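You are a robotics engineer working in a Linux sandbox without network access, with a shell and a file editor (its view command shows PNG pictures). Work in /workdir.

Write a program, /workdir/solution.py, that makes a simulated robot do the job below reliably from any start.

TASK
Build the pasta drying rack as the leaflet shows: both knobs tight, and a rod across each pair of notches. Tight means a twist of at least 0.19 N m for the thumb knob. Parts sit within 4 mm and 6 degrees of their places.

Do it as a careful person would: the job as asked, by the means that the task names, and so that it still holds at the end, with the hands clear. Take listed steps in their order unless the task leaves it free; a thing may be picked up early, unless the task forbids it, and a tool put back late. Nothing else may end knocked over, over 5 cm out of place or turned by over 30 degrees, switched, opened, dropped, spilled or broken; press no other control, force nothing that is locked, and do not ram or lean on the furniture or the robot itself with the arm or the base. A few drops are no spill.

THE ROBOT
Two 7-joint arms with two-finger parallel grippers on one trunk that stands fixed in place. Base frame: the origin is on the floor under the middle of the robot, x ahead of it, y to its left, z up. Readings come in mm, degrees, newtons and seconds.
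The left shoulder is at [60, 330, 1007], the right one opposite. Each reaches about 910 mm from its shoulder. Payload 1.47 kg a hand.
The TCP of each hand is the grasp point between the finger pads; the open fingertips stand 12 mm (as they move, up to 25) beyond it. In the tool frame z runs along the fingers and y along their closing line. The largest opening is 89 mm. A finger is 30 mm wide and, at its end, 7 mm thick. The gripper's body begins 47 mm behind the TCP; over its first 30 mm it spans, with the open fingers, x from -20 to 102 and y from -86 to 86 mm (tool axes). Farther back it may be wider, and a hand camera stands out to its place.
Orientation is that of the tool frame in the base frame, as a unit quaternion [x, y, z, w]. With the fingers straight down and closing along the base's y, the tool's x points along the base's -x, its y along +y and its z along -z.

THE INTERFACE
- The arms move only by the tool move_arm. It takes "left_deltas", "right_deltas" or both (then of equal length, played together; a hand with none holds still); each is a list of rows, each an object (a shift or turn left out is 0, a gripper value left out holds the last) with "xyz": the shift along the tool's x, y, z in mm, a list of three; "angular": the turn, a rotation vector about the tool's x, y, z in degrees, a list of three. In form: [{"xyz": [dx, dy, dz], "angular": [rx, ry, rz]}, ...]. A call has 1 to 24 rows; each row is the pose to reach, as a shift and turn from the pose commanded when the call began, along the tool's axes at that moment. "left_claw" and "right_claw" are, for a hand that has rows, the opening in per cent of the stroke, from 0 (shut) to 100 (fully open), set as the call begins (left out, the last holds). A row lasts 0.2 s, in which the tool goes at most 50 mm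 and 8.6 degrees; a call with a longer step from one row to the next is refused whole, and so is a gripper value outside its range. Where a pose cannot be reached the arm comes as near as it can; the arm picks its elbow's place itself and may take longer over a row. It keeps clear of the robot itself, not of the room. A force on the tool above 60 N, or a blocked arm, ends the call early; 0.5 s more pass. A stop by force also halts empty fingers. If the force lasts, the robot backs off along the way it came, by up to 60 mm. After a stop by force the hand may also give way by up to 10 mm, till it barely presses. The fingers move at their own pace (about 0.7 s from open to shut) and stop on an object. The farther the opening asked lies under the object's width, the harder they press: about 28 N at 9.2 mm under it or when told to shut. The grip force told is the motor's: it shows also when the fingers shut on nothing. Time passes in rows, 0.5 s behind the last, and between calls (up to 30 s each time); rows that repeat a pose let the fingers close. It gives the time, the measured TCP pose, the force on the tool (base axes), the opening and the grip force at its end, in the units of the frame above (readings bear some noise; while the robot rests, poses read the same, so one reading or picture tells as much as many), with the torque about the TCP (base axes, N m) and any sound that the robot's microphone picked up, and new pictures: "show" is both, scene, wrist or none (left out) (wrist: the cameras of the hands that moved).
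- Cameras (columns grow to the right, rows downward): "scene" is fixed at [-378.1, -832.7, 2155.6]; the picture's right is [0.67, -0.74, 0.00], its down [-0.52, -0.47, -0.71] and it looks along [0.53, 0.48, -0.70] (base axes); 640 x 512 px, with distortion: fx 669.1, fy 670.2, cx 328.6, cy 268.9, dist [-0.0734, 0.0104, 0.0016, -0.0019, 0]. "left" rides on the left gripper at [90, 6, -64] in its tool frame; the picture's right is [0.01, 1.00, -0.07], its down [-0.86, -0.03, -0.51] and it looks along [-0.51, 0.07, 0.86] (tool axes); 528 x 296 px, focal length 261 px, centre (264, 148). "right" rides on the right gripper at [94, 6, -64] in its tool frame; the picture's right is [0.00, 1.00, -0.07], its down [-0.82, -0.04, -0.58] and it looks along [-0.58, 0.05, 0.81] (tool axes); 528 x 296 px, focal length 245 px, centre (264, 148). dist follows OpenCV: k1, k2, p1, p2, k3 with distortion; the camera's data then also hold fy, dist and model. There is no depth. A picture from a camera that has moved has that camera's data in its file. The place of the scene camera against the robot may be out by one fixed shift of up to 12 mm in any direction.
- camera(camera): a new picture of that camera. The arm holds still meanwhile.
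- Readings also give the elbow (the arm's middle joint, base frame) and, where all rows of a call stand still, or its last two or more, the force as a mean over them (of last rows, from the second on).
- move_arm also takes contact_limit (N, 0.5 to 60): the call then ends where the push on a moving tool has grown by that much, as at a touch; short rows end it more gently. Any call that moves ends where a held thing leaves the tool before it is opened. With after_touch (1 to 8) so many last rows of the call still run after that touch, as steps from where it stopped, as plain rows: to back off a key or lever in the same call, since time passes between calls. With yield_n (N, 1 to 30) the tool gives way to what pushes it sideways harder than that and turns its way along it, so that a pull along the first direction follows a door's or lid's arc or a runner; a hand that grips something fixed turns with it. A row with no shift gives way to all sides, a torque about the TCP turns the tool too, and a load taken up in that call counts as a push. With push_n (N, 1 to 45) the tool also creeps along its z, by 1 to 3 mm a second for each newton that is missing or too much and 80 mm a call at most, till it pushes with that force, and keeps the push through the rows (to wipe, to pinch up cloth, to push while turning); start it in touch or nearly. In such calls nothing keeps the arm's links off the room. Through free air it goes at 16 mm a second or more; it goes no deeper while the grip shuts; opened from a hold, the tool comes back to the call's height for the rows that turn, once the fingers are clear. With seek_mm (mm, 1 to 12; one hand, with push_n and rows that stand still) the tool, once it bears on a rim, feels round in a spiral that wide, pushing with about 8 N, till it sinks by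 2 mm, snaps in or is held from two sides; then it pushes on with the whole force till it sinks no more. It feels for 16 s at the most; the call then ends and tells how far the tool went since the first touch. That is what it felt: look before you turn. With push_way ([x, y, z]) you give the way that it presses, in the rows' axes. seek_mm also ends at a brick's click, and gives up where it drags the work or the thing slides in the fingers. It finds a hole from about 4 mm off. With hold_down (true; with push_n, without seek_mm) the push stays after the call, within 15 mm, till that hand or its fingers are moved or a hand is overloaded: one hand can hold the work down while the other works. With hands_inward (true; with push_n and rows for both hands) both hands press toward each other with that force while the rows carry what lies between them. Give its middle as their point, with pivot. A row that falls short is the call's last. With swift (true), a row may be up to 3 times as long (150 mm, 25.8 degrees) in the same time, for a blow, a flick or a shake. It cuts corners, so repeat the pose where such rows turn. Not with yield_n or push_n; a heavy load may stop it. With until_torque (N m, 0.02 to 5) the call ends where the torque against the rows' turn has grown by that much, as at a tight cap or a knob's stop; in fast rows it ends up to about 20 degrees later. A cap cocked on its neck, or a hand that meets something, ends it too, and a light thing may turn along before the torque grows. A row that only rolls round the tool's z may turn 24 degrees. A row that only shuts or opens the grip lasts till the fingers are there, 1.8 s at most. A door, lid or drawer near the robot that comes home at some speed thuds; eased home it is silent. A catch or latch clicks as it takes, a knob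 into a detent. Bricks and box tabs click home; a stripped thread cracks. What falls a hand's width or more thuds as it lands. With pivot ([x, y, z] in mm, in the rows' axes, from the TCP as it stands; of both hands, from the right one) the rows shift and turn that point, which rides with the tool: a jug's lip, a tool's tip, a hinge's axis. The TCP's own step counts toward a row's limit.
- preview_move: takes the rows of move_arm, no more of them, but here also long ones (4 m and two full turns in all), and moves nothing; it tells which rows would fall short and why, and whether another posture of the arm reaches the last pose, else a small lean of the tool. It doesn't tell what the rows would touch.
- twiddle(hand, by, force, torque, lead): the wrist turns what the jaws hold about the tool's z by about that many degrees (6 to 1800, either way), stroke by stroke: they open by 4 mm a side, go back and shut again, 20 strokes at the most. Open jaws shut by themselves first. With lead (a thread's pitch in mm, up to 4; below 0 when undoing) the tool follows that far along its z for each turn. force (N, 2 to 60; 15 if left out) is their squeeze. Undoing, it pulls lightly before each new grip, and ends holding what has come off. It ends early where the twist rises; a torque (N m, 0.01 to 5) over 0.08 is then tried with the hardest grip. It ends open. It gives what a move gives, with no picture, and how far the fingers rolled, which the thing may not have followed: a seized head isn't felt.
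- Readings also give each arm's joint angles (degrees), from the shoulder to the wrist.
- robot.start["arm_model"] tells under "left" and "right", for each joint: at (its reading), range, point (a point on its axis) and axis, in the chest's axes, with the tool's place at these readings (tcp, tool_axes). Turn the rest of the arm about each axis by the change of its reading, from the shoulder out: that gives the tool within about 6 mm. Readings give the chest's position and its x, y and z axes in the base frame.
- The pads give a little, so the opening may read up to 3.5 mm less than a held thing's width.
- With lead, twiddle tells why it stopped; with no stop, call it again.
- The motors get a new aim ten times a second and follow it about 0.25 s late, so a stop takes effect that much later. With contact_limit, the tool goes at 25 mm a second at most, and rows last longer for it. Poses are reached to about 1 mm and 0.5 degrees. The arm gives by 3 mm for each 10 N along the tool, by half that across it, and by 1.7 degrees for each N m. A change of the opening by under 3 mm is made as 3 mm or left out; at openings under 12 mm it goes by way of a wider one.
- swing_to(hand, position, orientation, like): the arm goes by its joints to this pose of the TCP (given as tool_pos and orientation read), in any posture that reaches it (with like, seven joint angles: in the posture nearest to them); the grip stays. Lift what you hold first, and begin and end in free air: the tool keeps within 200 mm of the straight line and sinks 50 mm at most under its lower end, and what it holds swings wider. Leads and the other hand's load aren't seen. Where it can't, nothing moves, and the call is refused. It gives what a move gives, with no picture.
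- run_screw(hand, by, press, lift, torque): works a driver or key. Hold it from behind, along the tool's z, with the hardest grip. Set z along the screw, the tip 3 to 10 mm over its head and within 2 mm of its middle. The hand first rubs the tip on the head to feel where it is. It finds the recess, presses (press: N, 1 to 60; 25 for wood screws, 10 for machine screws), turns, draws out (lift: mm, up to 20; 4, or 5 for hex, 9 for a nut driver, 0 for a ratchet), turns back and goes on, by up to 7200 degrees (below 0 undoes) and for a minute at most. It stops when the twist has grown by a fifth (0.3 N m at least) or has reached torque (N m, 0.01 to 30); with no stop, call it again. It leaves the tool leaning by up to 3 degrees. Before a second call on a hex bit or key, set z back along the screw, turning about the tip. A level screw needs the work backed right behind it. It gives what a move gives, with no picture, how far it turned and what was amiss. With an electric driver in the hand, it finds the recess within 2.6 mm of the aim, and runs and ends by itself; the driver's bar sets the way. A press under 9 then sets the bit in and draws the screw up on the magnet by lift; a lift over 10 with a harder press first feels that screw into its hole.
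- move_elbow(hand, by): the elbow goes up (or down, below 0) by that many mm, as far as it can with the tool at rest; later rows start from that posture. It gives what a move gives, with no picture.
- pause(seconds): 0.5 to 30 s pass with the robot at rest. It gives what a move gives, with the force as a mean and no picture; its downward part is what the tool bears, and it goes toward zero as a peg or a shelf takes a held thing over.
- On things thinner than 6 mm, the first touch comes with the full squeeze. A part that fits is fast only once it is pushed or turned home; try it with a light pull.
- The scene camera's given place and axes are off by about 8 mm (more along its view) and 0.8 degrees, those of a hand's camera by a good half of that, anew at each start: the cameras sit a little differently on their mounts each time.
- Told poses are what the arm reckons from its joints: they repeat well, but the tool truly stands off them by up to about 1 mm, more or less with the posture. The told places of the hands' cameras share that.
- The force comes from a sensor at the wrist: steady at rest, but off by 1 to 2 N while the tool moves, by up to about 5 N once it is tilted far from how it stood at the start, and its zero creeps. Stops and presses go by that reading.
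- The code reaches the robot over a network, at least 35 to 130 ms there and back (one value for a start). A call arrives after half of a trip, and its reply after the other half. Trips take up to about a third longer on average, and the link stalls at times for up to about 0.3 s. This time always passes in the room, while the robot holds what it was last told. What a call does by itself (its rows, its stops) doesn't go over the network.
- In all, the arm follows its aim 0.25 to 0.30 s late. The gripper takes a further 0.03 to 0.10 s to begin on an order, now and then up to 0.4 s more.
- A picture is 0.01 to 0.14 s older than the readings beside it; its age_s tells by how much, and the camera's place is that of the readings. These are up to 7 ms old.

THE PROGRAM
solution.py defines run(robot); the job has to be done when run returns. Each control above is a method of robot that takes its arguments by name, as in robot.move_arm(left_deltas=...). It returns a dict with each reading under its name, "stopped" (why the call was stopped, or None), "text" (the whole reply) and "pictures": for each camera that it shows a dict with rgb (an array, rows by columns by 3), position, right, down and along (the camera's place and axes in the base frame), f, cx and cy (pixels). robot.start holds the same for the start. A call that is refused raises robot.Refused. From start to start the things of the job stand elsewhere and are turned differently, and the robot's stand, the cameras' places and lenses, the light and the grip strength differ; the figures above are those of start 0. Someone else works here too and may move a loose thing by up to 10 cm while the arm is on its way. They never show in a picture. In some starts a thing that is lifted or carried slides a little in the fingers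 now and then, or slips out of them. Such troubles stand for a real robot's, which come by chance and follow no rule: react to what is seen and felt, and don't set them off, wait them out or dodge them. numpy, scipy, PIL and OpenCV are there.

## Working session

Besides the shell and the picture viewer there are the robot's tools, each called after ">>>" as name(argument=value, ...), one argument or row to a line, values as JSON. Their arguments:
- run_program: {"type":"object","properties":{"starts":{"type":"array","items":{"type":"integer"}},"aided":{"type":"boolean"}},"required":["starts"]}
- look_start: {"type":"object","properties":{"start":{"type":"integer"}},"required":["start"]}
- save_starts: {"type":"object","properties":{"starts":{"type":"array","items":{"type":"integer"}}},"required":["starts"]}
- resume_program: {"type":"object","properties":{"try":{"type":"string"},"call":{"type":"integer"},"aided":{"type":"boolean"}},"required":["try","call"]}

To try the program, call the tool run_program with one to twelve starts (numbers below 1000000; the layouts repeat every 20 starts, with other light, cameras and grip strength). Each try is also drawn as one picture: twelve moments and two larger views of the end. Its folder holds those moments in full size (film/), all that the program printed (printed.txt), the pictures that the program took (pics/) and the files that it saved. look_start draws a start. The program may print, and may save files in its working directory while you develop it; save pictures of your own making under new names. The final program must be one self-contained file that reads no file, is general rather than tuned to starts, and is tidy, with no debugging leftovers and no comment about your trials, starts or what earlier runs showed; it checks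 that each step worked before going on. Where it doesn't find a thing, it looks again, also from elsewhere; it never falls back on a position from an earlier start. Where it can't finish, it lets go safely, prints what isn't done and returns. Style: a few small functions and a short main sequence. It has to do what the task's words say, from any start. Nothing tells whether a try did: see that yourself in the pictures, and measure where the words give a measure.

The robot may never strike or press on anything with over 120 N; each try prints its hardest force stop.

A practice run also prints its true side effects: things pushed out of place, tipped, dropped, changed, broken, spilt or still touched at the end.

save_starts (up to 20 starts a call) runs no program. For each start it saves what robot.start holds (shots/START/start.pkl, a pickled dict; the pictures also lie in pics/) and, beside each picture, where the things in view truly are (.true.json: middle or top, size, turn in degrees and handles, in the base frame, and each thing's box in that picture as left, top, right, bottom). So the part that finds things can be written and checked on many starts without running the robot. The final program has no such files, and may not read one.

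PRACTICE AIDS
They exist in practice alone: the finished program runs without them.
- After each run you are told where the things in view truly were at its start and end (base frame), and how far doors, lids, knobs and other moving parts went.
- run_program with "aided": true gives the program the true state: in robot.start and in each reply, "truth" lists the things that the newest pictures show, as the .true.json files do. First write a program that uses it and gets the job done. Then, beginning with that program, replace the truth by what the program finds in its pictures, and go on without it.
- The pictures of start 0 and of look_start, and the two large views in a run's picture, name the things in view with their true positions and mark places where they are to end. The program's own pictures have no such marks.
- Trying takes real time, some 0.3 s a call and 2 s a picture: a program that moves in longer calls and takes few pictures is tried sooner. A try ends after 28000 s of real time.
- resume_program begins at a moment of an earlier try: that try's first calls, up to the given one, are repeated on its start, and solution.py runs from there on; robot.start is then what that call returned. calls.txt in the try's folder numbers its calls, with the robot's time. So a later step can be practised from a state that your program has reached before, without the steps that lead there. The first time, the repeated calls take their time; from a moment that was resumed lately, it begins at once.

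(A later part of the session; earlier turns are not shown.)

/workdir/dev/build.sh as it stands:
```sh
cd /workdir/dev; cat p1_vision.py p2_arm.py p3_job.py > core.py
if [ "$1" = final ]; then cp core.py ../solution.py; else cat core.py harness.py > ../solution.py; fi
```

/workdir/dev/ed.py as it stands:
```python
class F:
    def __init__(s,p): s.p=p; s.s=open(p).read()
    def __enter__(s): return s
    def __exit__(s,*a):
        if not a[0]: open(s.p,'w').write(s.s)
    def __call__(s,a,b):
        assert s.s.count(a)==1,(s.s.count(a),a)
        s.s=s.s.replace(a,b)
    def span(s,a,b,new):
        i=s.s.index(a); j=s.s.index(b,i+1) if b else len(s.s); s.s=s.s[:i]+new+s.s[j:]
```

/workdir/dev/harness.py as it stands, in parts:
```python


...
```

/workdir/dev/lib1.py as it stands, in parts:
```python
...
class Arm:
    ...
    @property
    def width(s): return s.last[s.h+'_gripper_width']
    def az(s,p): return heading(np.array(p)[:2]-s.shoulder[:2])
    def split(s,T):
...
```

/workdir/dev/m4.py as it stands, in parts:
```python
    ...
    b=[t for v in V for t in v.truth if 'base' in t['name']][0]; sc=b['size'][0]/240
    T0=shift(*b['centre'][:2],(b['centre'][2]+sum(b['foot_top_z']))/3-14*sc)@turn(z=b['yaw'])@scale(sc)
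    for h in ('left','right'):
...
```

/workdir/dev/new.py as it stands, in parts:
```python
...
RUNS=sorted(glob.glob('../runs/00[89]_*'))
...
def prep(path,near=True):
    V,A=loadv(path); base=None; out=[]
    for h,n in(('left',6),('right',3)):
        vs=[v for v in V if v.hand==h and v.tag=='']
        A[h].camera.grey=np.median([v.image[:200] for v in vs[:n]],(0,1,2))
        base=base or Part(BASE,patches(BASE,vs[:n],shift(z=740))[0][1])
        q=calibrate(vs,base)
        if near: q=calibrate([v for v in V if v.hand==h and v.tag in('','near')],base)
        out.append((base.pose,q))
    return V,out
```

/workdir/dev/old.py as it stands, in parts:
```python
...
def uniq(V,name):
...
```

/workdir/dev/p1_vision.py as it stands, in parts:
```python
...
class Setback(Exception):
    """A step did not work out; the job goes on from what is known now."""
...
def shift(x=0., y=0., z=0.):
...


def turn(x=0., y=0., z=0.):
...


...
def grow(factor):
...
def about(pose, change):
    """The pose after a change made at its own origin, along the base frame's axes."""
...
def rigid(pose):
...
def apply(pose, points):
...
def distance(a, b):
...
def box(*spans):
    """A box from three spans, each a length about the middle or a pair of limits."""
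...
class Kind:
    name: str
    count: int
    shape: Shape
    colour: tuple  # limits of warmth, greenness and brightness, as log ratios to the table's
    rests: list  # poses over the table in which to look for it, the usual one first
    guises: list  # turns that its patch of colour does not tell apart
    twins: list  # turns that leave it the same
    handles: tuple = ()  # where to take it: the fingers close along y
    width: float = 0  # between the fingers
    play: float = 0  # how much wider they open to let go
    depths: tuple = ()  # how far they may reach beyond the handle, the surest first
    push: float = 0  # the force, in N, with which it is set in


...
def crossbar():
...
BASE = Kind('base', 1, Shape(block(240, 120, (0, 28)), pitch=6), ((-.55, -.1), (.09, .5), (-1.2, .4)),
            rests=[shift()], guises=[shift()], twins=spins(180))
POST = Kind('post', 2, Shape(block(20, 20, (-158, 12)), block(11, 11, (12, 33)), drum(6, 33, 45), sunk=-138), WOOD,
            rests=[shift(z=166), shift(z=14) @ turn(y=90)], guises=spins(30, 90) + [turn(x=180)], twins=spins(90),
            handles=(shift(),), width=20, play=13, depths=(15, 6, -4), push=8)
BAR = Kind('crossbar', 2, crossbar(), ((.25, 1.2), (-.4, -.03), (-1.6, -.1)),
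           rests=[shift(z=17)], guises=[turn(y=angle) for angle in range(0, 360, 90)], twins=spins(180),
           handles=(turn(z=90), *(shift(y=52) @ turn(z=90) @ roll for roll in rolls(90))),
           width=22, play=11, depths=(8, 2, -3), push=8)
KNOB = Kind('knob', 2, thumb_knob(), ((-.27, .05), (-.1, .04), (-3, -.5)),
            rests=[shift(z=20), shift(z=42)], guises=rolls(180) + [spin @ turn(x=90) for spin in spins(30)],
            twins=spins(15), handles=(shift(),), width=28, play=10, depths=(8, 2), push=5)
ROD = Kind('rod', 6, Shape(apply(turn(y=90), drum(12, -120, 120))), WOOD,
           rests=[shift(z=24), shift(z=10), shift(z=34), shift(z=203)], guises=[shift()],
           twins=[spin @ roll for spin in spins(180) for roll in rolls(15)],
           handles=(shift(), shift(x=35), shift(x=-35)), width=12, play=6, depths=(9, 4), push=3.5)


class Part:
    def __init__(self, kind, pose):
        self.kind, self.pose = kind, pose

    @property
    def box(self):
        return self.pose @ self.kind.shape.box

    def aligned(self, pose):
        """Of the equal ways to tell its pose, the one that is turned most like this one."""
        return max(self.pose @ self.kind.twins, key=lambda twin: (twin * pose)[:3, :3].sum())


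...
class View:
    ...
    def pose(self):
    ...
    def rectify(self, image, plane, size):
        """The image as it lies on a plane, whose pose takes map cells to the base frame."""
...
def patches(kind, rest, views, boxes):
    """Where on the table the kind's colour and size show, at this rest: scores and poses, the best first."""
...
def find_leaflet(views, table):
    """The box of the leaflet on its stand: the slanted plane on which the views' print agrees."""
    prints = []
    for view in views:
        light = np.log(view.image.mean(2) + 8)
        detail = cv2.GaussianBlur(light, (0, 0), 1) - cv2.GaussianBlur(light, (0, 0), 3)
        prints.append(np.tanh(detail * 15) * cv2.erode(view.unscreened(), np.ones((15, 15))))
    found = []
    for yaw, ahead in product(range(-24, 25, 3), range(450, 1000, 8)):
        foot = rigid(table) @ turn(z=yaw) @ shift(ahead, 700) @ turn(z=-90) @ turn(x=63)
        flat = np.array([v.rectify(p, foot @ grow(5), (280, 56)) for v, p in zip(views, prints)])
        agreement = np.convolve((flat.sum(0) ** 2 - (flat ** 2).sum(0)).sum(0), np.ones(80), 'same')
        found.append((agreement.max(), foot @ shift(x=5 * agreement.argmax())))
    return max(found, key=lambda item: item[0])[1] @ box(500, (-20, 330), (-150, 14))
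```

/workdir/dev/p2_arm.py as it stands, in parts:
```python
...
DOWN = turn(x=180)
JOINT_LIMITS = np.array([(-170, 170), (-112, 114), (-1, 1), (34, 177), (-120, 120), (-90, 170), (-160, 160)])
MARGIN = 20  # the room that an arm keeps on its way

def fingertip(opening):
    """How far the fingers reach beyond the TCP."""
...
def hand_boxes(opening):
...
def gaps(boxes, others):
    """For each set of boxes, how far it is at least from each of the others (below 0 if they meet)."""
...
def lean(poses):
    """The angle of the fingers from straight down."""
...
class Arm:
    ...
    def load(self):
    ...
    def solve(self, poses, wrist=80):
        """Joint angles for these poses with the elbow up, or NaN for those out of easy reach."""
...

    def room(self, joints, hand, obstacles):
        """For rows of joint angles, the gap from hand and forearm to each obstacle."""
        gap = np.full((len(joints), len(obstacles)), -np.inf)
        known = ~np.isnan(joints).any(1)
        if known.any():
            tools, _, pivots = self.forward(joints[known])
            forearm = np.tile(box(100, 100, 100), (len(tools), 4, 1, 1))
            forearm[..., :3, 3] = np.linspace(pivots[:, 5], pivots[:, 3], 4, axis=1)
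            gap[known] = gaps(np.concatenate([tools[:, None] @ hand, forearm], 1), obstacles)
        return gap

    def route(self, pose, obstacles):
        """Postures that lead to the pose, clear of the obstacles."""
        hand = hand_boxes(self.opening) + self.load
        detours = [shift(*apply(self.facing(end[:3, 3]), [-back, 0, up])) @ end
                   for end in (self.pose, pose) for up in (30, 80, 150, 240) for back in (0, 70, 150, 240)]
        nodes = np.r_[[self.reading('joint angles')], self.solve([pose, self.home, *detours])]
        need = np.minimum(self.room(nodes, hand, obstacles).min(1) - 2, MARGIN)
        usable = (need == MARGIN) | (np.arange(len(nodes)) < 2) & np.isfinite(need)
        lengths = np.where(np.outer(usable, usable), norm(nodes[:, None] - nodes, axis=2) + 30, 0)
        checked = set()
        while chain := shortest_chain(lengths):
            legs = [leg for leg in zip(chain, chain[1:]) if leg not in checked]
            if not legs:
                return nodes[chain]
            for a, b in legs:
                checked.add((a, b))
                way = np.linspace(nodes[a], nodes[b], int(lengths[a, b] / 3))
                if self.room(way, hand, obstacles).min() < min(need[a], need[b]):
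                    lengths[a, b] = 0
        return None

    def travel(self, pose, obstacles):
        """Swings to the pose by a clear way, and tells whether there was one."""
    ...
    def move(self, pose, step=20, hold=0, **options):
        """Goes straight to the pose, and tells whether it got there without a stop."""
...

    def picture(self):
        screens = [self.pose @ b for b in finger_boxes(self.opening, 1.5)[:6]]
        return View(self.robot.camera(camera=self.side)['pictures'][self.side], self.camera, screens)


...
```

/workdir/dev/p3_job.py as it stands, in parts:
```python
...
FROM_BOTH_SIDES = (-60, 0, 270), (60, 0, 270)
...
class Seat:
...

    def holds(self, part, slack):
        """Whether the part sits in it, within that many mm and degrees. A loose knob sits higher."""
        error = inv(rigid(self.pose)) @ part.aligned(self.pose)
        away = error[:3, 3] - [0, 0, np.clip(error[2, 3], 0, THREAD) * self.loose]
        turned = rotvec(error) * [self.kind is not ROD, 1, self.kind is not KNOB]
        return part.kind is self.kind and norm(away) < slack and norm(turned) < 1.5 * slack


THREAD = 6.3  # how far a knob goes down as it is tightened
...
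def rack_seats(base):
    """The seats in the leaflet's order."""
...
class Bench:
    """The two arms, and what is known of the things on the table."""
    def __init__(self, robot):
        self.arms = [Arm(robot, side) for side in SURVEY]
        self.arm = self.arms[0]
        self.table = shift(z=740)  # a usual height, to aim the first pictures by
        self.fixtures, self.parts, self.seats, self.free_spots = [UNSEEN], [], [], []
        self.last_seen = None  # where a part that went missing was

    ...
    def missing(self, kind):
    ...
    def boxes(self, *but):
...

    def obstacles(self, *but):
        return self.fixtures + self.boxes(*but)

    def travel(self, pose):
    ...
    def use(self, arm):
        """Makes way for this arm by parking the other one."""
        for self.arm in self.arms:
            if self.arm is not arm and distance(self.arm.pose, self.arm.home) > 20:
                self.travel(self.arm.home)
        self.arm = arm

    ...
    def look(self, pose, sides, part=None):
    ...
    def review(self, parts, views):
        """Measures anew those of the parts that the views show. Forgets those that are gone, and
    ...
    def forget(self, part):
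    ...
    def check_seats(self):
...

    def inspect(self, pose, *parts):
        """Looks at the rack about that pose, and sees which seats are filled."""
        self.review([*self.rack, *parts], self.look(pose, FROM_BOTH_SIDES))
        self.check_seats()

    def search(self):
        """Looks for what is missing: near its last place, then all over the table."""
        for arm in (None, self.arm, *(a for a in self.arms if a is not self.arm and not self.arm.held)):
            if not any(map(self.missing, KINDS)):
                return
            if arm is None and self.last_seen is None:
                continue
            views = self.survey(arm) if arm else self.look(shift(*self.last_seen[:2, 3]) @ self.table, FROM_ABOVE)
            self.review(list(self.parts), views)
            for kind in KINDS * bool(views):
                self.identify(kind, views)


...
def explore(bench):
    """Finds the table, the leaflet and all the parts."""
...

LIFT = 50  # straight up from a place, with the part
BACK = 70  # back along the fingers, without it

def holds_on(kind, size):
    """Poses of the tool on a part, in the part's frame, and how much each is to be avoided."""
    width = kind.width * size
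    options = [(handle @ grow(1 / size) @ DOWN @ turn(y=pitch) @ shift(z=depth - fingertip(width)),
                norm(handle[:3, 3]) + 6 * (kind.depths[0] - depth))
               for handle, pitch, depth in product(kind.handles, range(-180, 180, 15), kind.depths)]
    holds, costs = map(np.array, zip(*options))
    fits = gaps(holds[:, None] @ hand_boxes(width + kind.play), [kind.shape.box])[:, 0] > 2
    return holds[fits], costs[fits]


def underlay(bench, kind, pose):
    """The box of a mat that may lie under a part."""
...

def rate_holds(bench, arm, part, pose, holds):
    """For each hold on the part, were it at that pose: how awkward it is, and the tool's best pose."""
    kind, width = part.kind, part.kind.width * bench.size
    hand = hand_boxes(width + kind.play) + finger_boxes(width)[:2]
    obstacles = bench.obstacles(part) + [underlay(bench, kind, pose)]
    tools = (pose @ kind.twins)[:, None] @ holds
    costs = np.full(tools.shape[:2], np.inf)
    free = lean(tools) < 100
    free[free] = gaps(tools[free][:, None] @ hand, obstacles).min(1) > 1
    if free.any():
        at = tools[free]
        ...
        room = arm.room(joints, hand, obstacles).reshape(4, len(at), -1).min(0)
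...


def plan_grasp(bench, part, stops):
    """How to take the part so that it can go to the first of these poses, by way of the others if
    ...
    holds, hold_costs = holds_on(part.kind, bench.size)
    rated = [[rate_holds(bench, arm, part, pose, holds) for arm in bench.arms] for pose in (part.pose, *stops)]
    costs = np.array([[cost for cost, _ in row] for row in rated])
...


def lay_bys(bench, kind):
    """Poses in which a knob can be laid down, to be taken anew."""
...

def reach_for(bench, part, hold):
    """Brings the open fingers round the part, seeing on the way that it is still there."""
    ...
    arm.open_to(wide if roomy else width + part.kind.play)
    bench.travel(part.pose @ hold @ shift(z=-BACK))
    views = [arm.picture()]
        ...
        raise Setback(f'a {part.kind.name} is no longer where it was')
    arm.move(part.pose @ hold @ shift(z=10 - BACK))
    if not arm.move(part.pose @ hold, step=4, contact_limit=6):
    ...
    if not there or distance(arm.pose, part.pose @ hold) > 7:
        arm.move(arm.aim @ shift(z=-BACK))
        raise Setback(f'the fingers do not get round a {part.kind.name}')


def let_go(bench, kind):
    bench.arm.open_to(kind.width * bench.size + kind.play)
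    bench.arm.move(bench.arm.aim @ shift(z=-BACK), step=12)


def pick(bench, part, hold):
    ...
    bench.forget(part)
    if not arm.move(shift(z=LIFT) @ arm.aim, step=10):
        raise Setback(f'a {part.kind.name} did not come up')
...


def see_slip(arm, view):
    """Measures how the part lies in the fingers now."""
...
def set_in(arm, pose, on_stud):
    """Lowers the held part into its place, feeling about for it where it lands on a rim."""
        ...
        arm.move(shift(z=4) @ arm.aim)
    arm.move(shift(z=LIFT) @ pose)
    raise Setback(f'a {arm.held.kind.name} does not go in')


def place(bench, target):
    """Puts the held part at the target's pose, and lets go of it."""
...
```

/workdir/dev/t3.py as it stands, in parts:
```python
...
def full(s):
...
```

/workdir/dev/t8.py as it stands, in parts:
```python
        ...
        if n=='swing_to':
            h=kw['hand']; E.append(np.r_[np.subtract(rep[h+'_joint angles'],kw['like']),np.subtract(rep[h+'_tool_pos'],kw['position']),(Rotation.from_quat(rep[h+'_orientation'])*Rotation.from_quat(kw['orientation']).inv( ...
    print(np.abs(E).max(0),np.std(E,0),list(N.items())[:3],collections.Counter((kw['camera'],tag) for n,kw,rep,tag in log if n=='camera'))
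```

```bash
cd /workdir/dev && python3 - <<'E'
from ed import F
with F('p2_arm.py') as r:
    r('''    @property
    def grip(self):''','''    @property
    def gripping(self):
        return self.opening > 5

    @property
    def grip(self):''')
with F('p3_job.py') as r:
    r('''    def holds(self, part, slack):''','''    @property
    def entry(self):
        """Where its part is let go of."""
        return self.pose @ shift(z=THREAD * (self.kind is KNOB))

    def holds(self, part, slack):''')
    r.span("    def inspect(","    def search(",'''    def inspect(self, *parts):
        """Measures the rack and these parts on it, and sees which seats are filled."""
        self.review([*self.rack, *parts], self.look(self.seats[0].pose @ shift(z=185), FROM_BOTH_SIDES))
        self.check_seats()

''')
    r.span("def place(",None,'''def place(bench, pose, seat=None):
    """Puts the held part at that pose, which is the seat's if one is given, and lets go of it."""
    arm, part = bench.arm, bench.arm.held
    (cost,), (tool,) = rate_holds(bench, arm, part, pose, arm.hold[None])
    if np.isinf(cost):
        raise Setback(f'the place of a {part.kind.name} is out of reach')
    twin = inv(pose) @ tool @ inv(arm.hold)
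    bench.travel(shift(z=LIFT) @ tool)
    view = arm.picture()
    see_slip(arm, view)
    if seat and not bench.review(bench.rack, [view]):
        raise Setback('the rack is no longer where it was')
    set_in(arm, (seat.entry if seat else pose) @ twin @ inv(arm.grip), on_stud=seat and part.kind is KNOB)
    part.pose, arm.held = arm.pose @ arm.grip, None
    bench.parts.append(part)
    let_go(bench, part.kind)
    return part


def fetch(bench, seat):
    """Takes up a part for the seat. If it can't go there in one hold, it is laid down in a better way."""
    goal = seat.entry
    spares = [part for part in bench.parts if part.kind is seat.kind and part not in bench.rack]
    spares.sort(key=lambda part: (distance(part.pose, goal) > 40, part.aligned(goal)[2, 2] > .5,
                                  distance(part.pose, goal)))
    for stops, part in product(([goal], [goal, *lay_bys(bench, seat.kind)]), spares):
        if plan := plan_grasp(bench, part, stops):
            break
    else:
        raise Setback(f'there is no {seat.kind.name} that can be taken')
    arm, hold, tool, stop = plan
    if arm is not bench.arm:
        bench.use(arm)
        bench.inspect()
    part.pose = tool @ inv(hold)
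    pick(bench, part, hold)
    if stop:
        bench.forget(place(bench, stops[stop]))


def tighten(bench, seat):
    """Gives the knob a run of turns. It is tight once it stops at the torque, down on its crossbar."""
    knob = seat.part
    knob.pose = shift(*knob.pose[:3, 3]) @ grow(bench.size)
    hold = grow(1 / bench.size) @ DOWN @ shift(z=-18)
    for arm in sorted(bench.arms, key=lambda arm: arm is not bench.arm):
        (cost,), (tool,) = rate_holds(bench, arm, knob, knob.pose, hold[None])
        if np.isfinite(cost):
            break
    else:
        raise Setback('a knob is out of reach')
    bench.use(arm)
    knob.pose = tool @ inv(hold)
    reach_for(bench, knob, hold)
    arm.move(shift(*knob.pose[:3, 3] - (tool @ inv(hold))[:3, 3]) @ tool)
    at_torque = arm.screw(TORQUE)
    knob.pose[2, 3] = (arm.pose @ inv(hold))[2, 3]
    let_go(bench, KNOB)
    if at_torque:
        bench.inspect()
        seat.loose = not (seat.part and seat.ready) or knob.pose[2, 3] - seat.pose[2, 3] > 3


# ---------------------------------------------------------------- the job

def work_on(bench, seat):
    """Takes the next step toward filling this seat."""
    if seat.part:
        tighten(bench, seat)
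    elif not bench.arm.held:
        fetch(bench, seat)
    elif bench.arm.held.kind is not seat.kind:
        place(bench, bench.arm.held.pose)
    else:
        seat.loose = seat.kind is KNOB
        bench.inspect(place(bench, seat.entry, seat))


def build(bench):
    for _ in range(80):
        try:
            bench.search()
            seat = next((seat for seat in bench.seats if not seat.done), None)
            if not seat or seat.kind is BASE:
                return
            work_on(bench, seat)
        except Setback as setback:
            print(f'Setback: {setback}.')
            if not bench.arm.gripping:
                bench.arm.held = None
            bench.setbacks += 1
            if bench.setbacks > 5:
                return


def withdraw(bench):
    if bench.arm.held:
        place(bench, bench.arm.held.pose)
    bench.use(None)


def run(robot):
    bench = Bench(robot)
    explore(bench)
    build(bench)
    withdraw(bench)
    undone = [seat.kind.name for seat in bench.seats if not seat.done]
    print(f"Not done: {', '.join(undone)}." if undone else 'The rack is built.')
''')
    r("        self.last_seen = None  #","        self.setbacks = 0\n        self.last_seen = None  #")
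    r("def reach_for(","TORQUE = .26  # N m, for a knob that has to hold 0.19\n\n\ndef reach_for(")
with F('p2_arm.py') as r:
    r("    def picture(self):",'''    def screw(self, torque):
        """Screws down what stands between the fingers, and tells whether it came to that torque."""
        self.reply = self.robot.twiddle(hand=self.side, by=1800, force=20, torque=torque, lead=1.)
        self.aim = self.pose
        return 'rose to the torque' in self.reply['text']

    def picture(self):''')
with F('p1_vision.py') as r:
    r("push=3.5)\n","push=3.5)\nKINDS = BASE, POST, BAR, ROD, KNOB\n")
E
sh build.sh; cat > sim.py <<'E'
"""Offline planner test on true layouts: no vision, no contact."""
from core import *
import core,pickle,json,sys,time
np.set_printoptions(precision=0,suppress=True,linewidth=200)
def truth(s):
    th={}
    for k in (s,s+20):
      for c in ('scene','left','right'):
        for t in json.load(open(f'../shots/{k}/pics/000_{c}.true.json'))['things']:
            if all(u['name']!=t['name'] or norm(np.subtract(u['centre'],t['centre']))>20 for u in th.values()): th[len(th)]=t
    return list(th.values())
for s in map(int,sys.argv[1:]):
    class R:
        start=pickle.load(open(f'../shots/{s}/start.pkl','rb')); n=0
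        def swing_to(self,hand,position,orientation,like):
            R.n+=1; a=[a for a in b.arms if a.side==hand][0]; return {**a.reply,hand+'_tool_pos':position,hand+'_orientation':orientation,hand+'_joint angles':like,'stopped':None}
    b=Bench(R()); T=truth(s); g=lambda n:[t for t in T if n in t['name']]; t=g('base')[0]; sc=grow(t['size'][0]/240)
    b.table=shift(z=t['foot_top_z'][0])@sc; base=Part(BASE,shift(*t['centre'][:2])@b.table@turn(z=t['yaw'])); b.parts=[base]; b.seats=rack_seats(base)
    lf=(g('leaf') or [dict(centre=[t['centre'][0]+255,t['centre'][1]+60],yaw=-90)])[0]
    b.fixtures=[rigid(b.table)@box((200,1200),2000,(-50,0)),shift(*lf['centre'][:2],b.table[2,3])@turn(z=lf['yaw'])@shift(y=-97)@turn(x=63)@box(500,(-20,330),(-150,14))]
    for k in KINDS[1:]:
        for t in g(k.name):
            P=shift(*t['centre'])@sc@turn(z=t['yaw']+90*(k in(BAR,ROD)))
            if k is KNOB: P=shift(*t['centre'])@sc@turn(y=t['tilt'])
            b.parts.append(Part(k,P@shift(*-k.shape.box[:3,3])))
            if k is POST: b.fixtures.append(b.parts[-1].pose@box(38,38,(-158,-140)))
    def jump(P,w):
        a=b.arm; a.reply={**a.reply,a.side+'_tool_pos':P[:3,3],a.side+'_orientation':Rotation.from_matrix(P[:3,:3]).as_quat(),a.side+'_joint angles':a.solve([P])[0],a.side+'_gripper_width':w}
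    o=[]
    def pick(b,part,hold):
        a=b.arm; w=part.kind.width*b.size; jump(a.pose,w+2*part.kind.play); P=part.pose@hold; n=R.n; b.travel(P@shift(z=-BACK)); a.held,a.hold,a.slip=part,hold,np.eye(4); b.forget(part); jump(shift(z=LIFT)@P,w)
        h=inv(hold); o.append('%s%s%d'%(a.side[0].upper(),part.kind.name[0],lean(P)+.5)+(str(h[:3,3].round().astype(int)).replace(' ',',') if abs(h[2,3]-25+part.kind.depths[0])>1 or abs(h[0,3])>1 else ''))
    def place(b,pose,seat=None):
        a=b.arm; part=a.held; (c,),(P,)=rate_holds(b,a,part,pose,a.hold[None]); b.travel(shift(z=LIFT)@P); part.pose=pose; a.held=None; b.parts.append(part); jump(P@shift(z=-BACK),a.opening+10); o[-1]+='>%d'%(lean(P)+.5)+'*'*(not seat)
        if not seat: b.parts.append(part)
        return part
    core.pick,core.place=pick,place
    def tighten(b,seat):
        hold=grow(1/b.size)@DOWN@shift(z=-18); o.append('t'+''.join(a.side[0] for a in b.arms if np.isfinite(rate_holds(b,a,seat.part,seat.part.pose,hold[None])[0][0]))); seat.loose=False; seat.part.pose=seat.pose
    core.tighten=tighten; Arm.picture=lambda s:1
    def rev(s,parts,views):
        if len(views)<2: o.append('V%d'%len(views))
    Bench.review=rev; Bench.search=lambda s:0
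    for a in b.arms: b.arm=a; jump(a.home,40)
    b.arm=b.arms[0]; t0=time.time(); b.setbacks=5; build(b)
    print(s,' '.join(o).replace('0>0',''),R.n,'%.0fs'%(time.time()-t0),[b.missing(k) for k in KINDS if b.missing(k)] or '')
E
(python3 sim.py 0 1 2 3 4 5 6 7 8 9 > s1.txt 2>&1 &) ; OMP_NUM_THREADS=1 python3 sim.py 10 11 12 13 14 15 16 17 18 19 > s2.txt 2>&1; sleep 15; tail -n 22 s1.txt s2.txt
```

```text
==> s1.txt <==
0 Lp30>30 Lp Rc15[,0,,0,23]>15 Rc0[53,,0,17]>0 Lk30[,0,,0,23]>30 tr Lk15>15 t Rr0>30 Rr Rr Rr0>15 Rr Rr0>15 95 15s 
1 Lp Lp Lc Lc Lk15>15 t Lk tl Lr15>0 Lr Rr Rr0>30 Rr Rr0>15 97 16s 
2 Lp Lp Lc Lc0[-55,,,0,,17]>0 Lk11>75 tlr Lk tl Lr Lr Lr Lr Lr Lr 90 17s 
3 Lp Lp Lc0[-51,,,0,,17]>0 Lc0[-51,,,0,,17]>0 Lk tlr Lk tlr Rr Rr Rr Rr Rr Rr 98 17s 
Setback: the left arm finds no clear way.
4 Lp Lp Lc0[-51,,,0,,17]>0 Lc0[-51,,,0,,17]>0 Lk tlr Lk7>0 tlr Lr Lr Lr0 58 11s 
5 Lp Lp Lc0[-50,,,0,,17]>0 Lc0[-50,,,0,,17]>0 Lk26[,0,,0,23]>60 tlr Lk tlr Rr Rr Rr Rr Rr Rr 98 15s 
6 Lp Lp Lc0[-49,,,0,,17]>0 Lc0[-49,,,0,,17]>0 Lk15[,0,,0,23]>15 tlr Lk tl Rr Rr Rr0[33,,0,16]>0 Rr Rr15[,0,,0,21]>15 Rr 85 15s 
7 Lp Lp Lc Lc Lk15>15 t Lk11>75 tlr Lr Lr Rr Rr Rr Rr 112 16s 
Setback: there is no knob that can be taken.
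8 Lp Lp Lc Lc0[54,,0,17]>0 Lk tlr 34 5s 
9 Lp15>15 Lp Lc0[54,,0,17]>0 Lc0[-54,,,0,,17]>0 Lk13>15 t Lk15[,0,,0,23]>15 tl Rr0>30 Rr Rr Rr0>15 Rr Rr0>15 108 17s 

==> s2.txt <==
10 Lp Lp Lc0[-49,,,0,,17]>0 Lc0[-49,,,0,,17]>0 Lk tlr Lk tlr Rr Rr Rr Rr Rr Rr 94 15s 
11 Lp Lp Lc0[-50,,,0,,17]>0 Rc0[50,,0,17]>0 Rk tlr Lk tlr Rr Rr Rr Rr Rr Rr 106 16s 
12 Lp Lp Lc Lc Lk tlr Lk tl Rr0>15 Rr Rr Rr0>15 Rr Rr 98 16s 
13 Lp Lp Lc Lc15[,0,,0,23]>15 Lk15>15 tlr Lk tlr Lr Lr Lr Lr Lr Lr 91 15s 
14 Lp Lp Lc0[48,,0,17]>0 Lc0[48,,0,17]>0 Lk tl Lk tlr Rr Rr Rr Rr Rr Rr 99 17s 
15 Lp Lp Lc0[-53,,,0,,17]>0 Lc0[-53,,,0,,17]>0 Lk tlr Lk tlr Lr Lr Lr Lr Lr Lr 87 15s 
Setback: the left arm finds no clear way.
16 Lp Lp Lc Lc 29 3s 
17 Lp Lp Lc0[-52,,,0,,17]>0 Lc0[-52,,,0,,17]>0 Lk tlr Lk15[,0,,0,23]>15 tlr Lr15>0 Rr Rr Rr Rr Rr 101 16s 
18 Lp Lp Lc Lc Lk tlr Lk tlr Rr Rr Rr Rr Rr Rr 102 16s 
19 Lp Lp Lc0[-53,,,0,,17]>0 Lc0[-53,,,0,,17]>0 Lk tl Lk tlr Rr Rr Rr Rr Rr Rr 106 15s 
```

```bash
cd /workdir/dev && python3 - <<'E'
import pickle,glob,json
L={}
for p in glob.glob('../runs/00[789]_*/log.pkl'):
    d=pickle.load(open(p,'rb')); log=d if isinstance(d,list) else d[1]; s=int(p.split('start')[1].split('/')[0])%20
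    for e in log:
        for t in e[2].get('truth') or []:
            if 'leaf' in t['name']: L[s]={k:t[k] for k in('centre','size','yaw')}
json.dump(L,open('leaf.json','w')); print({k:L[k] for k in(0,1,6,8,9)})
from ed import F
with F('p1_vision.py') as r:
    r("    push: float = 0 ","    lift: float = 0  # how far it goes straight up from a place, and down to one\n    push: float = 0 ")
    r("(15, 6, -4), push","(15, 6, -4), lift=38, push"); r("(8, 2, -3), push","(8, 2, -3), lift=52, push"); r("(8, 2), push","(8, 2), lift=28, push"); r("(9, 4), push","(9, 4), lift=34, push")
with F('p2_arm.py') as r:
    r("(34, 177)","(30, 178)")
    r('''    def room(self''','''    def eased(self, poses):
        """The poses, each leant away from the shoulder as far as it takes to reach it, if a little will do."""
        poses = np.array(poses)
        for _ in range(4):
            short = np.flatnonzero(~(self.solve(poses)[:, 3] > JOINT_LIMITS[3, 0] + 8))
            if not len(short):
                break
            for i in short:
                facing = self.facing(poses[i, :3, 3])
                poses[i] = about(poses[i], facing @ turn(y=-4) @ facing.T)
        return poses

    def backed(self, pose):
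        """The pose from which the open fingers come to this one, and to which they go from it."""
        return self.eased([pose @ shift(z=-BACK)])[0]

    def room(self''')
    r("MARGIN = 20 ","BACK = 70  # how far the hand draws back from a part\nMARGIN = 20 ")
    r("self.solve([pose, self.home, *detours])]","self.solve([pose, self.home, *self.eased(detours)])]")
with F('p3_job.py') as r:
    r.span("LIFT = 50","def holds_on","")
    r.span("def rate_holds(","def plan_grasp",'''def rate_holds(bench, arm, part, pose, holds, lift):
    """For each hold on the part, were it at that pose: how awkward it is, and the tool's best pose."""
    hand = hand_boxes(part.kind.width * bench.size + part.kind.play)
    obstacles = bench.obstacles(part, arm=arm) + [underlay(bench, part.kind, pose)]
    tools = (pose @ part.kind.twins)[:, None] @ holds
    costs = np.full(tools.shape[:2], np.inf)
    free = (lean(tools) < 100) & (distance(pose, shift(*arm.pivots[0])) < 900)
    free[free] = gaps(tools[free][:, None] @ hand, obstacles).min(1) > 1.2
    if free.any():
        at = tools[free]
        joints = arm.solve(np.concatenate([at, shift(z=lift) @ at]))
        room = np.min([*np.split(arm.room(joints, hand, obstacles), 2),
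                       *(gaps((at @ shift(z=-z))[:, None] @ hand, obstacles) for z in (BACK / 2, BACK))], 0)
        roofed = np.min([gaps((shift(z=z) @ at)[:, None] @ hand, obstacles) for z in (100, 150, 200)], (0, 2)) < 15
        joints = joints.reshape(2, -1, 7)
        spare = np.minimum(joints - JOINT_LIMITS[:, 0], JOINT_LIMITS[:, 1] - joints)[..., 3:].min((0, 2))
        cost = (lean(at) + abs(joints[0, :, 6]) / 15 + abs(joints[0, :, 0]) + (40 / room.clip(1)).sum(1)
                + 60 / spare.clip(1) + 40 * roofed + bench.doubts(len(at)))
        costs[free] = np.where((room.min(1) > 1) & (np.ptp(joints, axis=0).max(1) < 40) & (spare > 3), cost, np.inf)
    return costs.min(0), tools[costs.argmin(0), np.arange(len(holds))]


''')
    r("rate_holds(bench, arm, part, pose, holds) for arm in bench.arms] for pose in (part.pose, *stops)]","rate_holds(bench, arm, part, pose, holds, part.kind.lift) for arm in bench.arms]\n             for pose in (part.pose, *stops)]")
    r("pose, arm.hold[None])","pose, arm.hold[None], part.kind.lift)"); r("knob.pose, hold[None])","knob.pose, hold[None], 0)")
    r("shift(z=LIFT) @ arm.aim","shift(z=part.kind.lift) @ arm.aim"); r("shift(z=LIFT) @ pose","shift(z=arm.held.kind.lift) @ pose"); r("shift(z=LIFT) @ tool","shift(z=part.kind.lift) @ tool")
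    r("bench.travel(part.pose @ hold @ shift(z=-BACK))","bench.travel(arm.backed(part.pose @ hold))")
    r("arm.move(part.pose @ hold @ shift(z=10 - BACK))","arm.move(arm.backed(part.pose @ hold @ shift(z=8)))")
    r("        arm.move(arm.aim @ shift(z=-BACK))","        arm.move(arm.backed(arm.aim))")
    r("bench.arm.move(bench.arm.aim @ shift(z=-BACK), step=12)","bench.arm.move(bench.arm.backed(bench.arm.aim), step=12)")
    r('''    def obstacles(self, *but):
        return self.fixtures + self.boxes(*but)
''','''    def obstacles(self, *but, arm=None):
        parked = [other.pose @ box(220, 220, (-300, 25)) for other in self.arms
                  if other is not (arm or self.arm) and other.parked]
        return self.fixtures + self.boxes(*but) + parked

    def doubts(self, count):
        """Chance costs that make the choices differ after setbacks."""
        return np.random.default_rng(self.setbacks).uniform(0, 12 * max(0, self.setbacks - 1), count)
''')
    r("distance(self.arm.pose, self.arm.home) > 20","not self.arm.parked")
    r("            work_on(bench, seat)\n","            work_on(bench, seat)\n            bench.setbacks *= not seat.done\n")
with F('p2_arm.py') as r:
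    r('''    @property
    def gripping(self):''','''    @property
    def parked(self):
        return distance(self.pose, self.home) < 20

    @property
    def gripping(self):''')
with F('sim.py') as r:
    r("(g('leaf') or [","(g('leaf') or [v for k,v in json.load(open('leaf.json')).items() if int(k)==s] or ["); r("yaw=-90)","yaw=-90,size=[0,195])"); r("shift(y=-97)","shift(y=-lf['size'][1]/2)")
    r("b.travel(P@shift(z=-BACK))","b.travel(a.backed(P))"); r("jump(P@shift(z=-BACK)","jump(a.backed(P)"); r("a.hold[None])","a.hold[None],part.kind.lift)"); r(",hold[None])[0]",",hold[None],0)[0]")
    r.s=r.s.replace("LIFT","part.kind.lift").replace("b.setbacks=5; ","").replace(".replace(' ',',')",".replace('  ',' ')")
E
sh build.sh; cat > simall.sh <<'E'
export OMP_NUM_THREADS=1
python3 sim.py 0 1 2 3 4 5 6 7 8 > s1.txt 2>&1 & python3 sim.py 9 10 11 12 13 14 15 16 17 18 19 > s2.txt 2>&1; wait; cat s1.txt s2.txt | uniq | tail -n 40
E
sh simall.sh
```

```text
{0: {'centre': [920.0, -92.0, 866.0], 'size': [413.0, 190.0, 261.0], 'yaw': -90.0}, 1: {'centre': [849.0, 38.0, 871.0], 'size': [393.0, 180.0, 248.0], 'yaw': -96.0}, 6: {'centre': [823.0, 142.0, 885.0], 'size': [440.0, 202.0, 278.0], 'yaw': -98.0}, 8: {'centre': [862.0, 181.0, 870.0], 'size': [414.0, 190.0, 261.0], 'yaw': -90.0}, 9: {'centre': [848.0, 59.0, 876.0], 'size': [406.0, 186.0, 256.0], 'yaw': -93.0}}
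0 Lp30>30 Lp Rc0[53 0 17]>0 Lc0[53 0 17]>0 Lk30[ 0 0 23]>30 tr Lk15>15 tl Rr0>15 Rr Rr Rr0>15 Rr Rr0>15 98 16s 
1 Lp Lp Lc Lc Lk tl Lk15>15 tlr Lr Rr Rr Rr0>15 Rr Rr0>15 97 17s 
2 Lp Lp Lc Lc0[-55  0 17]>0 Lk11>75 tlr Lk tlr Lr Lr Rr Rr Rr Rr 115 16s 
3 Lp Lp Lc Lc Lk tlr Lk tlr Rr Rr Rr Rr Rr Rr 103 17s 
4 Lp Lp Lc Lc Lk tlr Lk8>15 tlr Rr Rr Rr Rr Rr Rr 104 16s 
5 Lp Lp Lc Lc Lk11>75 tlr Lk tlr Rr Rr Rr Rr Rr Rr 102 15s 
6 Lp Lp Lc Lc Lk15[ 0 0 23]>15 tlr Lk tl Rr Rr Rr Rr Rr0[33 0 16]>0 Rr 90 16s 
7 Lp Lp Lc Lc Lk11>75 tlr Lk tlr Rr Rr Rr Rr Rr Rr 121 17s 
Setback: there is no knob that can be taken.
8 Lp Lp Lc Lc Lk15>15 tlr 36 10s 
9 Lp Lp Lc0[54 0 17]>0 Lc Lk12>15 tlr Lk tlr Rr0>30 Rr Rr Rr0>15 Rr Rr0>15 108 18s 
10 Lp Lp Lc Lc Lk tlr Lk tlr Rr Rr Rr Rr Rr Rr 96 16s 
11 Lp Lp Lc Lc15[ 0 0 23]>15 Lk tlr Lk tlr Rr Rr Rr Rr Rr Rr 100 16s 
12 Lp Lp Lc Lc Lk0[ 0 0 23]>0 tlr Lk tl Rr0>15 Rr Rr Rr Rr Rr 102 15s 
13 Lp Lp Lc Lc15[ 0 0 23]>15 Lk15>15 tlr Lk tlr Lr Lr Lr Lr Lr Lr 92 14s 
14 Lp Lp Lc Lc Lk tl Lk tlr Rr Rr Rr Rr Rr Rr 103 16s 
15 Lp Lp Lc Lc0[-53  0 17]>0 Lk15>15 tlr Lk tlr Rr Rr Rr Rr Rr Rr 105 16s 
16 Lp Lp Lc Lc Lk15>15 tlr Lk tlr Rr Rr Rr Rr Rr Rr 104 17s 
17 Lp Lp Lc Lc Lk tlr Lk15[ 0 0 23]>15 tlr Rr Rr Rr Rr Rr Rr 105 16s 
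18 Lp Lp Lc Lc Lk tlr Lk tlr Rr Rr Rr Rr Rr Rr 109 16s 
19 Lp Lp Lc Lc Lk15>15 tlr Lk tlr Rr Rr Rr Rr Rr Rr 108 15s 
```

```bash
cd /workdir/dev && python3 - <<'E'
from ed import F
with F('p1_vision.py') as r:
    r("    depths: tuple = ()  # how far they may reach beyond the handle, the surest first","    pads: tuple = ()  # where the handle may lie on a finger (off its middle, from its tip), the surest first")
    r("depths=(15, 6, -4)","pads=((0, 15), (0, 6), (10, 5), (-10, 5))"); r("depths=(8, 2, -3), lift=52, push=8","pads=((0, 8), (0, 3), (0, -2)), lift=52, push=6")
    r("depths=(8, 2)","pads=((0, 8), (0, 3), (7, 6), (-7, 6), (11.5, 2), (-11.5, 2))"); r("depths=(9, 4)","pads=((0, 9), (0, 4))")
    r.span("    found = []\n    for yaw, ahead",None,'''
    def rated(foot):
        flat = np.array([v.rectify(p, foot @ grow(5) @ shift(x=-140), (280, 56)) for v, p in zip(views, prints)])
        agreement = np.convolve((flat.sum(0) ** 2 - (flat ** 2).sum(0)).sum(0), np.ones(80), 'same')
        return agreement.max(), foot @ shift(x=5 * (agreement.argmax() - 140))

    def best(feet):
        return max(map(rated, feet), key=lambda item: item[0])[1]

    foot = best(rigid(table) @ turn(z=yaw - 90) @ shift(y=ahead) @ turn(x=62)
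                for yaw, ahead in product(range(-24, 25, 3), range(450, 1000, 8)))
    for step in (2, 2, 1, 1):
        foot = best(about(foot, shift(x=2 * x) @ turn(y=y, z=z)) for x, y, z in product((-step, 0, step), repeat=3))
    return foot @ box(500, (-20, 330), (-150, 5))
''')
with F('p3_job.py') as r:
    r.span("    options = [(handle","    holds, costs =",'''    options = [(handle @ grow(1 / size) @ DOWN @ turn(y=pitch) @ shift(aside, 0, depth - fingertip(width)),
                1.5 * norm(handle[:3, 3]) + 8 * (kind.pads[0][1] - depth) + 4 * abs(aside))
               for handle, pitch, (aside, depth) in product(kind.handles, range(-180, 180, 15), kind.pads)]
''')
    r("(40 / room.clip(1))","(60 / room.clip(5))")
with F('sim.py') as r:
    r("kind.depths[0]","kind.pads[0][1]"); r("turn(x=63)","turn(x=62)"); r("(-150,14)","(-150,7)")
with F('new.py') as r: r("patches(BASE,vs[:n],shift(z=740))","patches(BASE,shift(z=740),vs[:n],[])")
E
cat > harness.py <<'E'


# ---- dev harness
import pickle as _pk, time as _tm, traceback as _tb
np.set_printoptions(precision=1, suppress=True, linewidth=200)
class _Rec:
    def __init__(s, r):
        s.r, s.start, s.Refused, s.log = r, r.start, r.Refused, []
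    def __getattr__(s, name):
        def call(**kw):
            try: rep = getattr(s.r, name)(**kw)
            except s.Refused as e:
                s.log.append((name, kw, str(e), '')); raise
            s.log.append((name, kw, rep, ''))
            return rep
        return call
_run = run
def run(robot):
    rec = _Rec(robot); t0 = _tm.process_time()
    try: _run(rec)
    except Exception: print(_tb.format_exc()[-500:])
    finally: _pk.dump((robot.start, rec.log), open('log.pkl', 'wb'))
E
sh build.sh; python3 sim.py 8 0 9; cat > t9.py <<'E'
from new import *
for p in RUNS:
    V,out=prep(p,0); B=out[0][0]; table=shift(z=B[2,3])@grow(norm(B[:3,0]))
    Lf=find_leaflet([v for v in V if v.hand=='left' and v.tag==''],table); t=uniq(V,'leaf')[0]
    T=shift(*t['centre'])@turn(z=t['yaw'])@box(*t['size']); c=apply(inv(Lf)@T,[[-1,-1,-1],[1,-1,-1],[-1,.45,1],[1,.45,1]])
    print(p[-2:],((1-abs(c[:2,0]))*250).round(),((1-c[:,2])*77.5).round(),end=' ')
E
python3 t9.py
```

```text
Setback: there is no knob that can be taken.
Setback: there is no knob that can be taken.
Setback: there is no knob that can be taken.
Setback: there is no knob that can be taken.
Setback: there is no knob that can be taken.
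Setback: there is no knob that can be taken.
8 Lp Lp Lc Lc Lk15>15 tlr 36 24s 
0 Lp30>30 Lp Rc15[ 0 0 22]>15 Lc0[53 0 17]>0 Lk30[-7 0 19]>30 tr Lk15>15 tl Rr0>15 Rr Rr Rr0>15 Rr Rr0>15 99 18s 
9 Lp Lp Lc15[ 0 0 22]>15 Lc Lk12>15 tlr Lk tlr Rr0>30 Rr Rr Rr0>15 Rr Rr0>15 108 21s 
t0 [60. 27.] [ 5. 11. -7. -0.] t8 [57. 29.] [ 7.  7. -4. -4.] 21 [57. 50.] [ 9.  9. -2. -2.] 22 [36. 59.] [ 4. 10. -7. -1.] 25 [64. 36.] [ 7.  8. -4. -4.] 33 [45. 29.] [ 8.  8. -3. -3.] 36 [59. 26.] [ 9. 10. -8. -6.] 47 [54. 54.] [ 8.  8. -3. -3.] 
```

>>> run_program(
  starts=[3,18],
  aided=true,
)

```text
start 3: the program ran to its end; ended at 303 s after 198 calls; force stops 0; side effects: none; picture: runs/010_start3/film.png
truly, at the start (base frame, mm): green marble base middle [459.0, 46.0, 758.0], turned -134.0 degrees; rack post middle [520.0, 428.0, 852.0], turned 86.0 degrees; notched crossbar middle [330.0, 386.0, 763.0], turned -98.0 degrees; rack post middle [503.0, 311.0, 852.0], turned -98.0 degrees; notched crossbar middle [387.0, 378.0, 763.0], turned -98.0 degrees; drying rod middle [330.0, -283.0, 770.0], turned 175.0 degrees; drying rod middle [370.0, -287.0, 770.0], turned 175.0 degrees; drying rod middle [410.0, -291.0, 770.0], turned 175.0 degrees; drying rod middle [450.0, -294.0, 770.0], turned 175.0 degrees; drying rod middle [488.0, -298.0, 770.0], turned -5.0 degrees; drying rod middle [528.0, -302.0, 770.0], turned -5.0 degrees; thumb knob middle [473.0, 273.0, 762.0], turned -34.0 degrees; thumb knob middle [417.0, 258.0, 762.0], turned 15.0 degrees; purple drying mat middle [429.0, -292.0, 756.0], turned -95.0 degrees; blue drying mat middle [428.0, 372.0, 757.0], turned -98.0 degrees; pasta rack leaflet middle [725.0, 92.0, 885.0], turned -94.0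 degrees
truly, at the end (base frame, mm): green marble base middle [459.0, 46.0, 758.0], turned -134.0 degrees; rack post middle [399.0, -18.0, 854.0], turned 46.0 degrees; notched crossbar middle [331.0, 382.0, 763.0], turned -98.0 degrees; rack post middle [521.0, 110.0, 854.0], turned -134.0 degrees; notched crossbar middle [521.0, 110.0, 932.0], turned 136.0 degrees; drying rod middle [330.0, -283.0, 770.0], turned 175.0 degrees; drying rod middle [370.0, -287.0, 770.0], turned 175.0 degrees; drying rod middle [410.0, -291.0, 770.0], turned 175.0 degrees; drying rod middle [450.0, -294.0, 770.0], turned 175.0 degrees; drying rod middle [488.0, -298.0, 770.0], turned -5.0 degrees; drying rod middle [528.0, -302.0, 770.0], turned -5.0 degrees; thumb knob middle [473.0, 273.0, 762.0], turned -34.0 degrees; thumb knob middle [417.0, 258.0, 762.0], turned 15.0 degrees; blue drying mat middle [428.0, 372.0, 757.0], turned -98.0 degrees; purple drying mat middle [429.0, -292.0, 756.0], turned -95.0 degrees
Setback: the rack is no longer where it was.
Setback: there is no post that can be taken.
Setback: there is no post that can be taken.
Setback: there is no post that can be taken.
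Setback: there is no post that can be taken.
Setback: there is no post that can be taken.
Not done: post, crossbar, knob, knob, rod, rod, rod, rod, rod, rod.

start 18: the program ran to its end; ended at 1111 s after 518 calls; force stops 0; side effects: pasta bar is still touched; picture: runs/010_start18/film.png
truly, at the start (base frame, mm): green marble base middle [491.0, -37.0, 758.0], turned -83.0 degrees; rack post middle [568.0, 354.0, 856.0], turned -180.0 degrees; notched crossbar middle [373.0, 296.0, 763.0], turned -94.0 degrees; rack post middle [558.0, 231.0, 856.0], turned -94.0 degrees; notched crossbar middle [432.0, 292.0, 763.0], turned -94.0 degrees; drying rod middle [329.0, -362.0, 768.0], turned -178.0 degrees; drying rod middle [367.0, -361.0, 768.0], turned -178.0 degrees; drying rod middle [404.0, -360.0, 768.0], turned -178.0 degrees; drying rod middle [442.0, -359.0, 768.0], turned -178.0 degrees; drying rod middle [479.0, -357.0, 768.0], turned 2.0 degrees; drying rod middle [517.0, -356.0, 768.0], turned 2.0 degrees; thumb knob middle [510.0, 205.0, 762.0], turned -81.0 degrees; thumb knob middle [581.0, 156.0, 762.0], turned -88.0 degrees; purple drying mat middle [423.0, -359.0, 754.0], turned -88.0 degrees; blue drying mat middle [475.0, 289.0, 756.0], turned -94.0 degrees; pasta rack leaflet middle [752.0, 25.0, 884.0], turned -86.0 degrees
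truly, at the end (base frame, mm): green marble base middle [474.0, -41.0, 758.0], turned -106.0 degrees; rack post middle [441.0, -141.0, 859.0], turned 74.0 degrees; notched crossbar middle [435.0, -151.0, 939.0], turned 163.0 degrees; rack post middle [511.0, -140.0, 817.0], turned 173.0 degrees; notched crossbar middle [519.0, -78.0, 870.0], turned 83.0 degrees; drying rod middle [329.0, -362.0, 768.0], turned -178.0 degrees; drying rod middle [367.0, -361.0, 768.0], turned -178.0 degrees; drying rod middle [404.0, -359.0, 768.0], turned -178.0 degrees; drying rod middle [442.0, -359.0, 768.0], turned -178.0 degrees; drying rod middle [479.0, -357.0, 768.0], turned 2.0 degrees; drying rod middle [517.0, -356.0, 768.0], turned 2.0 degrees; thumb knob middle [434.0, -153.0, 961.0], turned 87.0 degrees; thumb knob middle [521.0, -62.0, 884.0], turned 11.0 degrees; pasta rack leaflet middle [752.0, 25.0, 884.0], turned -86.0 degrees; purple drying mat middle [423.0, -359.0, 754.0], turned -88.0 degrees; blue drying mat middle [475.0, 289.0, 756.0], turned -94.0 degrees
Setback: the rack is no longer where it was.
Setback: the rack is no longer where it was.
Setback: a knob does not go in.
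Setback: the right arm was stopped: stopped (right hand): the held thing left the tool; the commanded pose is now the measured one.
ientation=Rotation.from_matrix(stop[:3, :3]).as_quat().tolist())
        ^^^^^^^^^^^^^^^^^^^^^^^^^^^^^^^^^^^^^^^^^^^^^^^^^^^^^^^^^^^^^^^^^^
  File "solution.py", line 1147, in call
    try: rep = getattr(s.r, name)(**kw)
               ~~~~~~~~~~~~~~~~~~^^^^^^
           ~~~~~~~~~~~~^^
Refused: it found no way there; nothing moved
```

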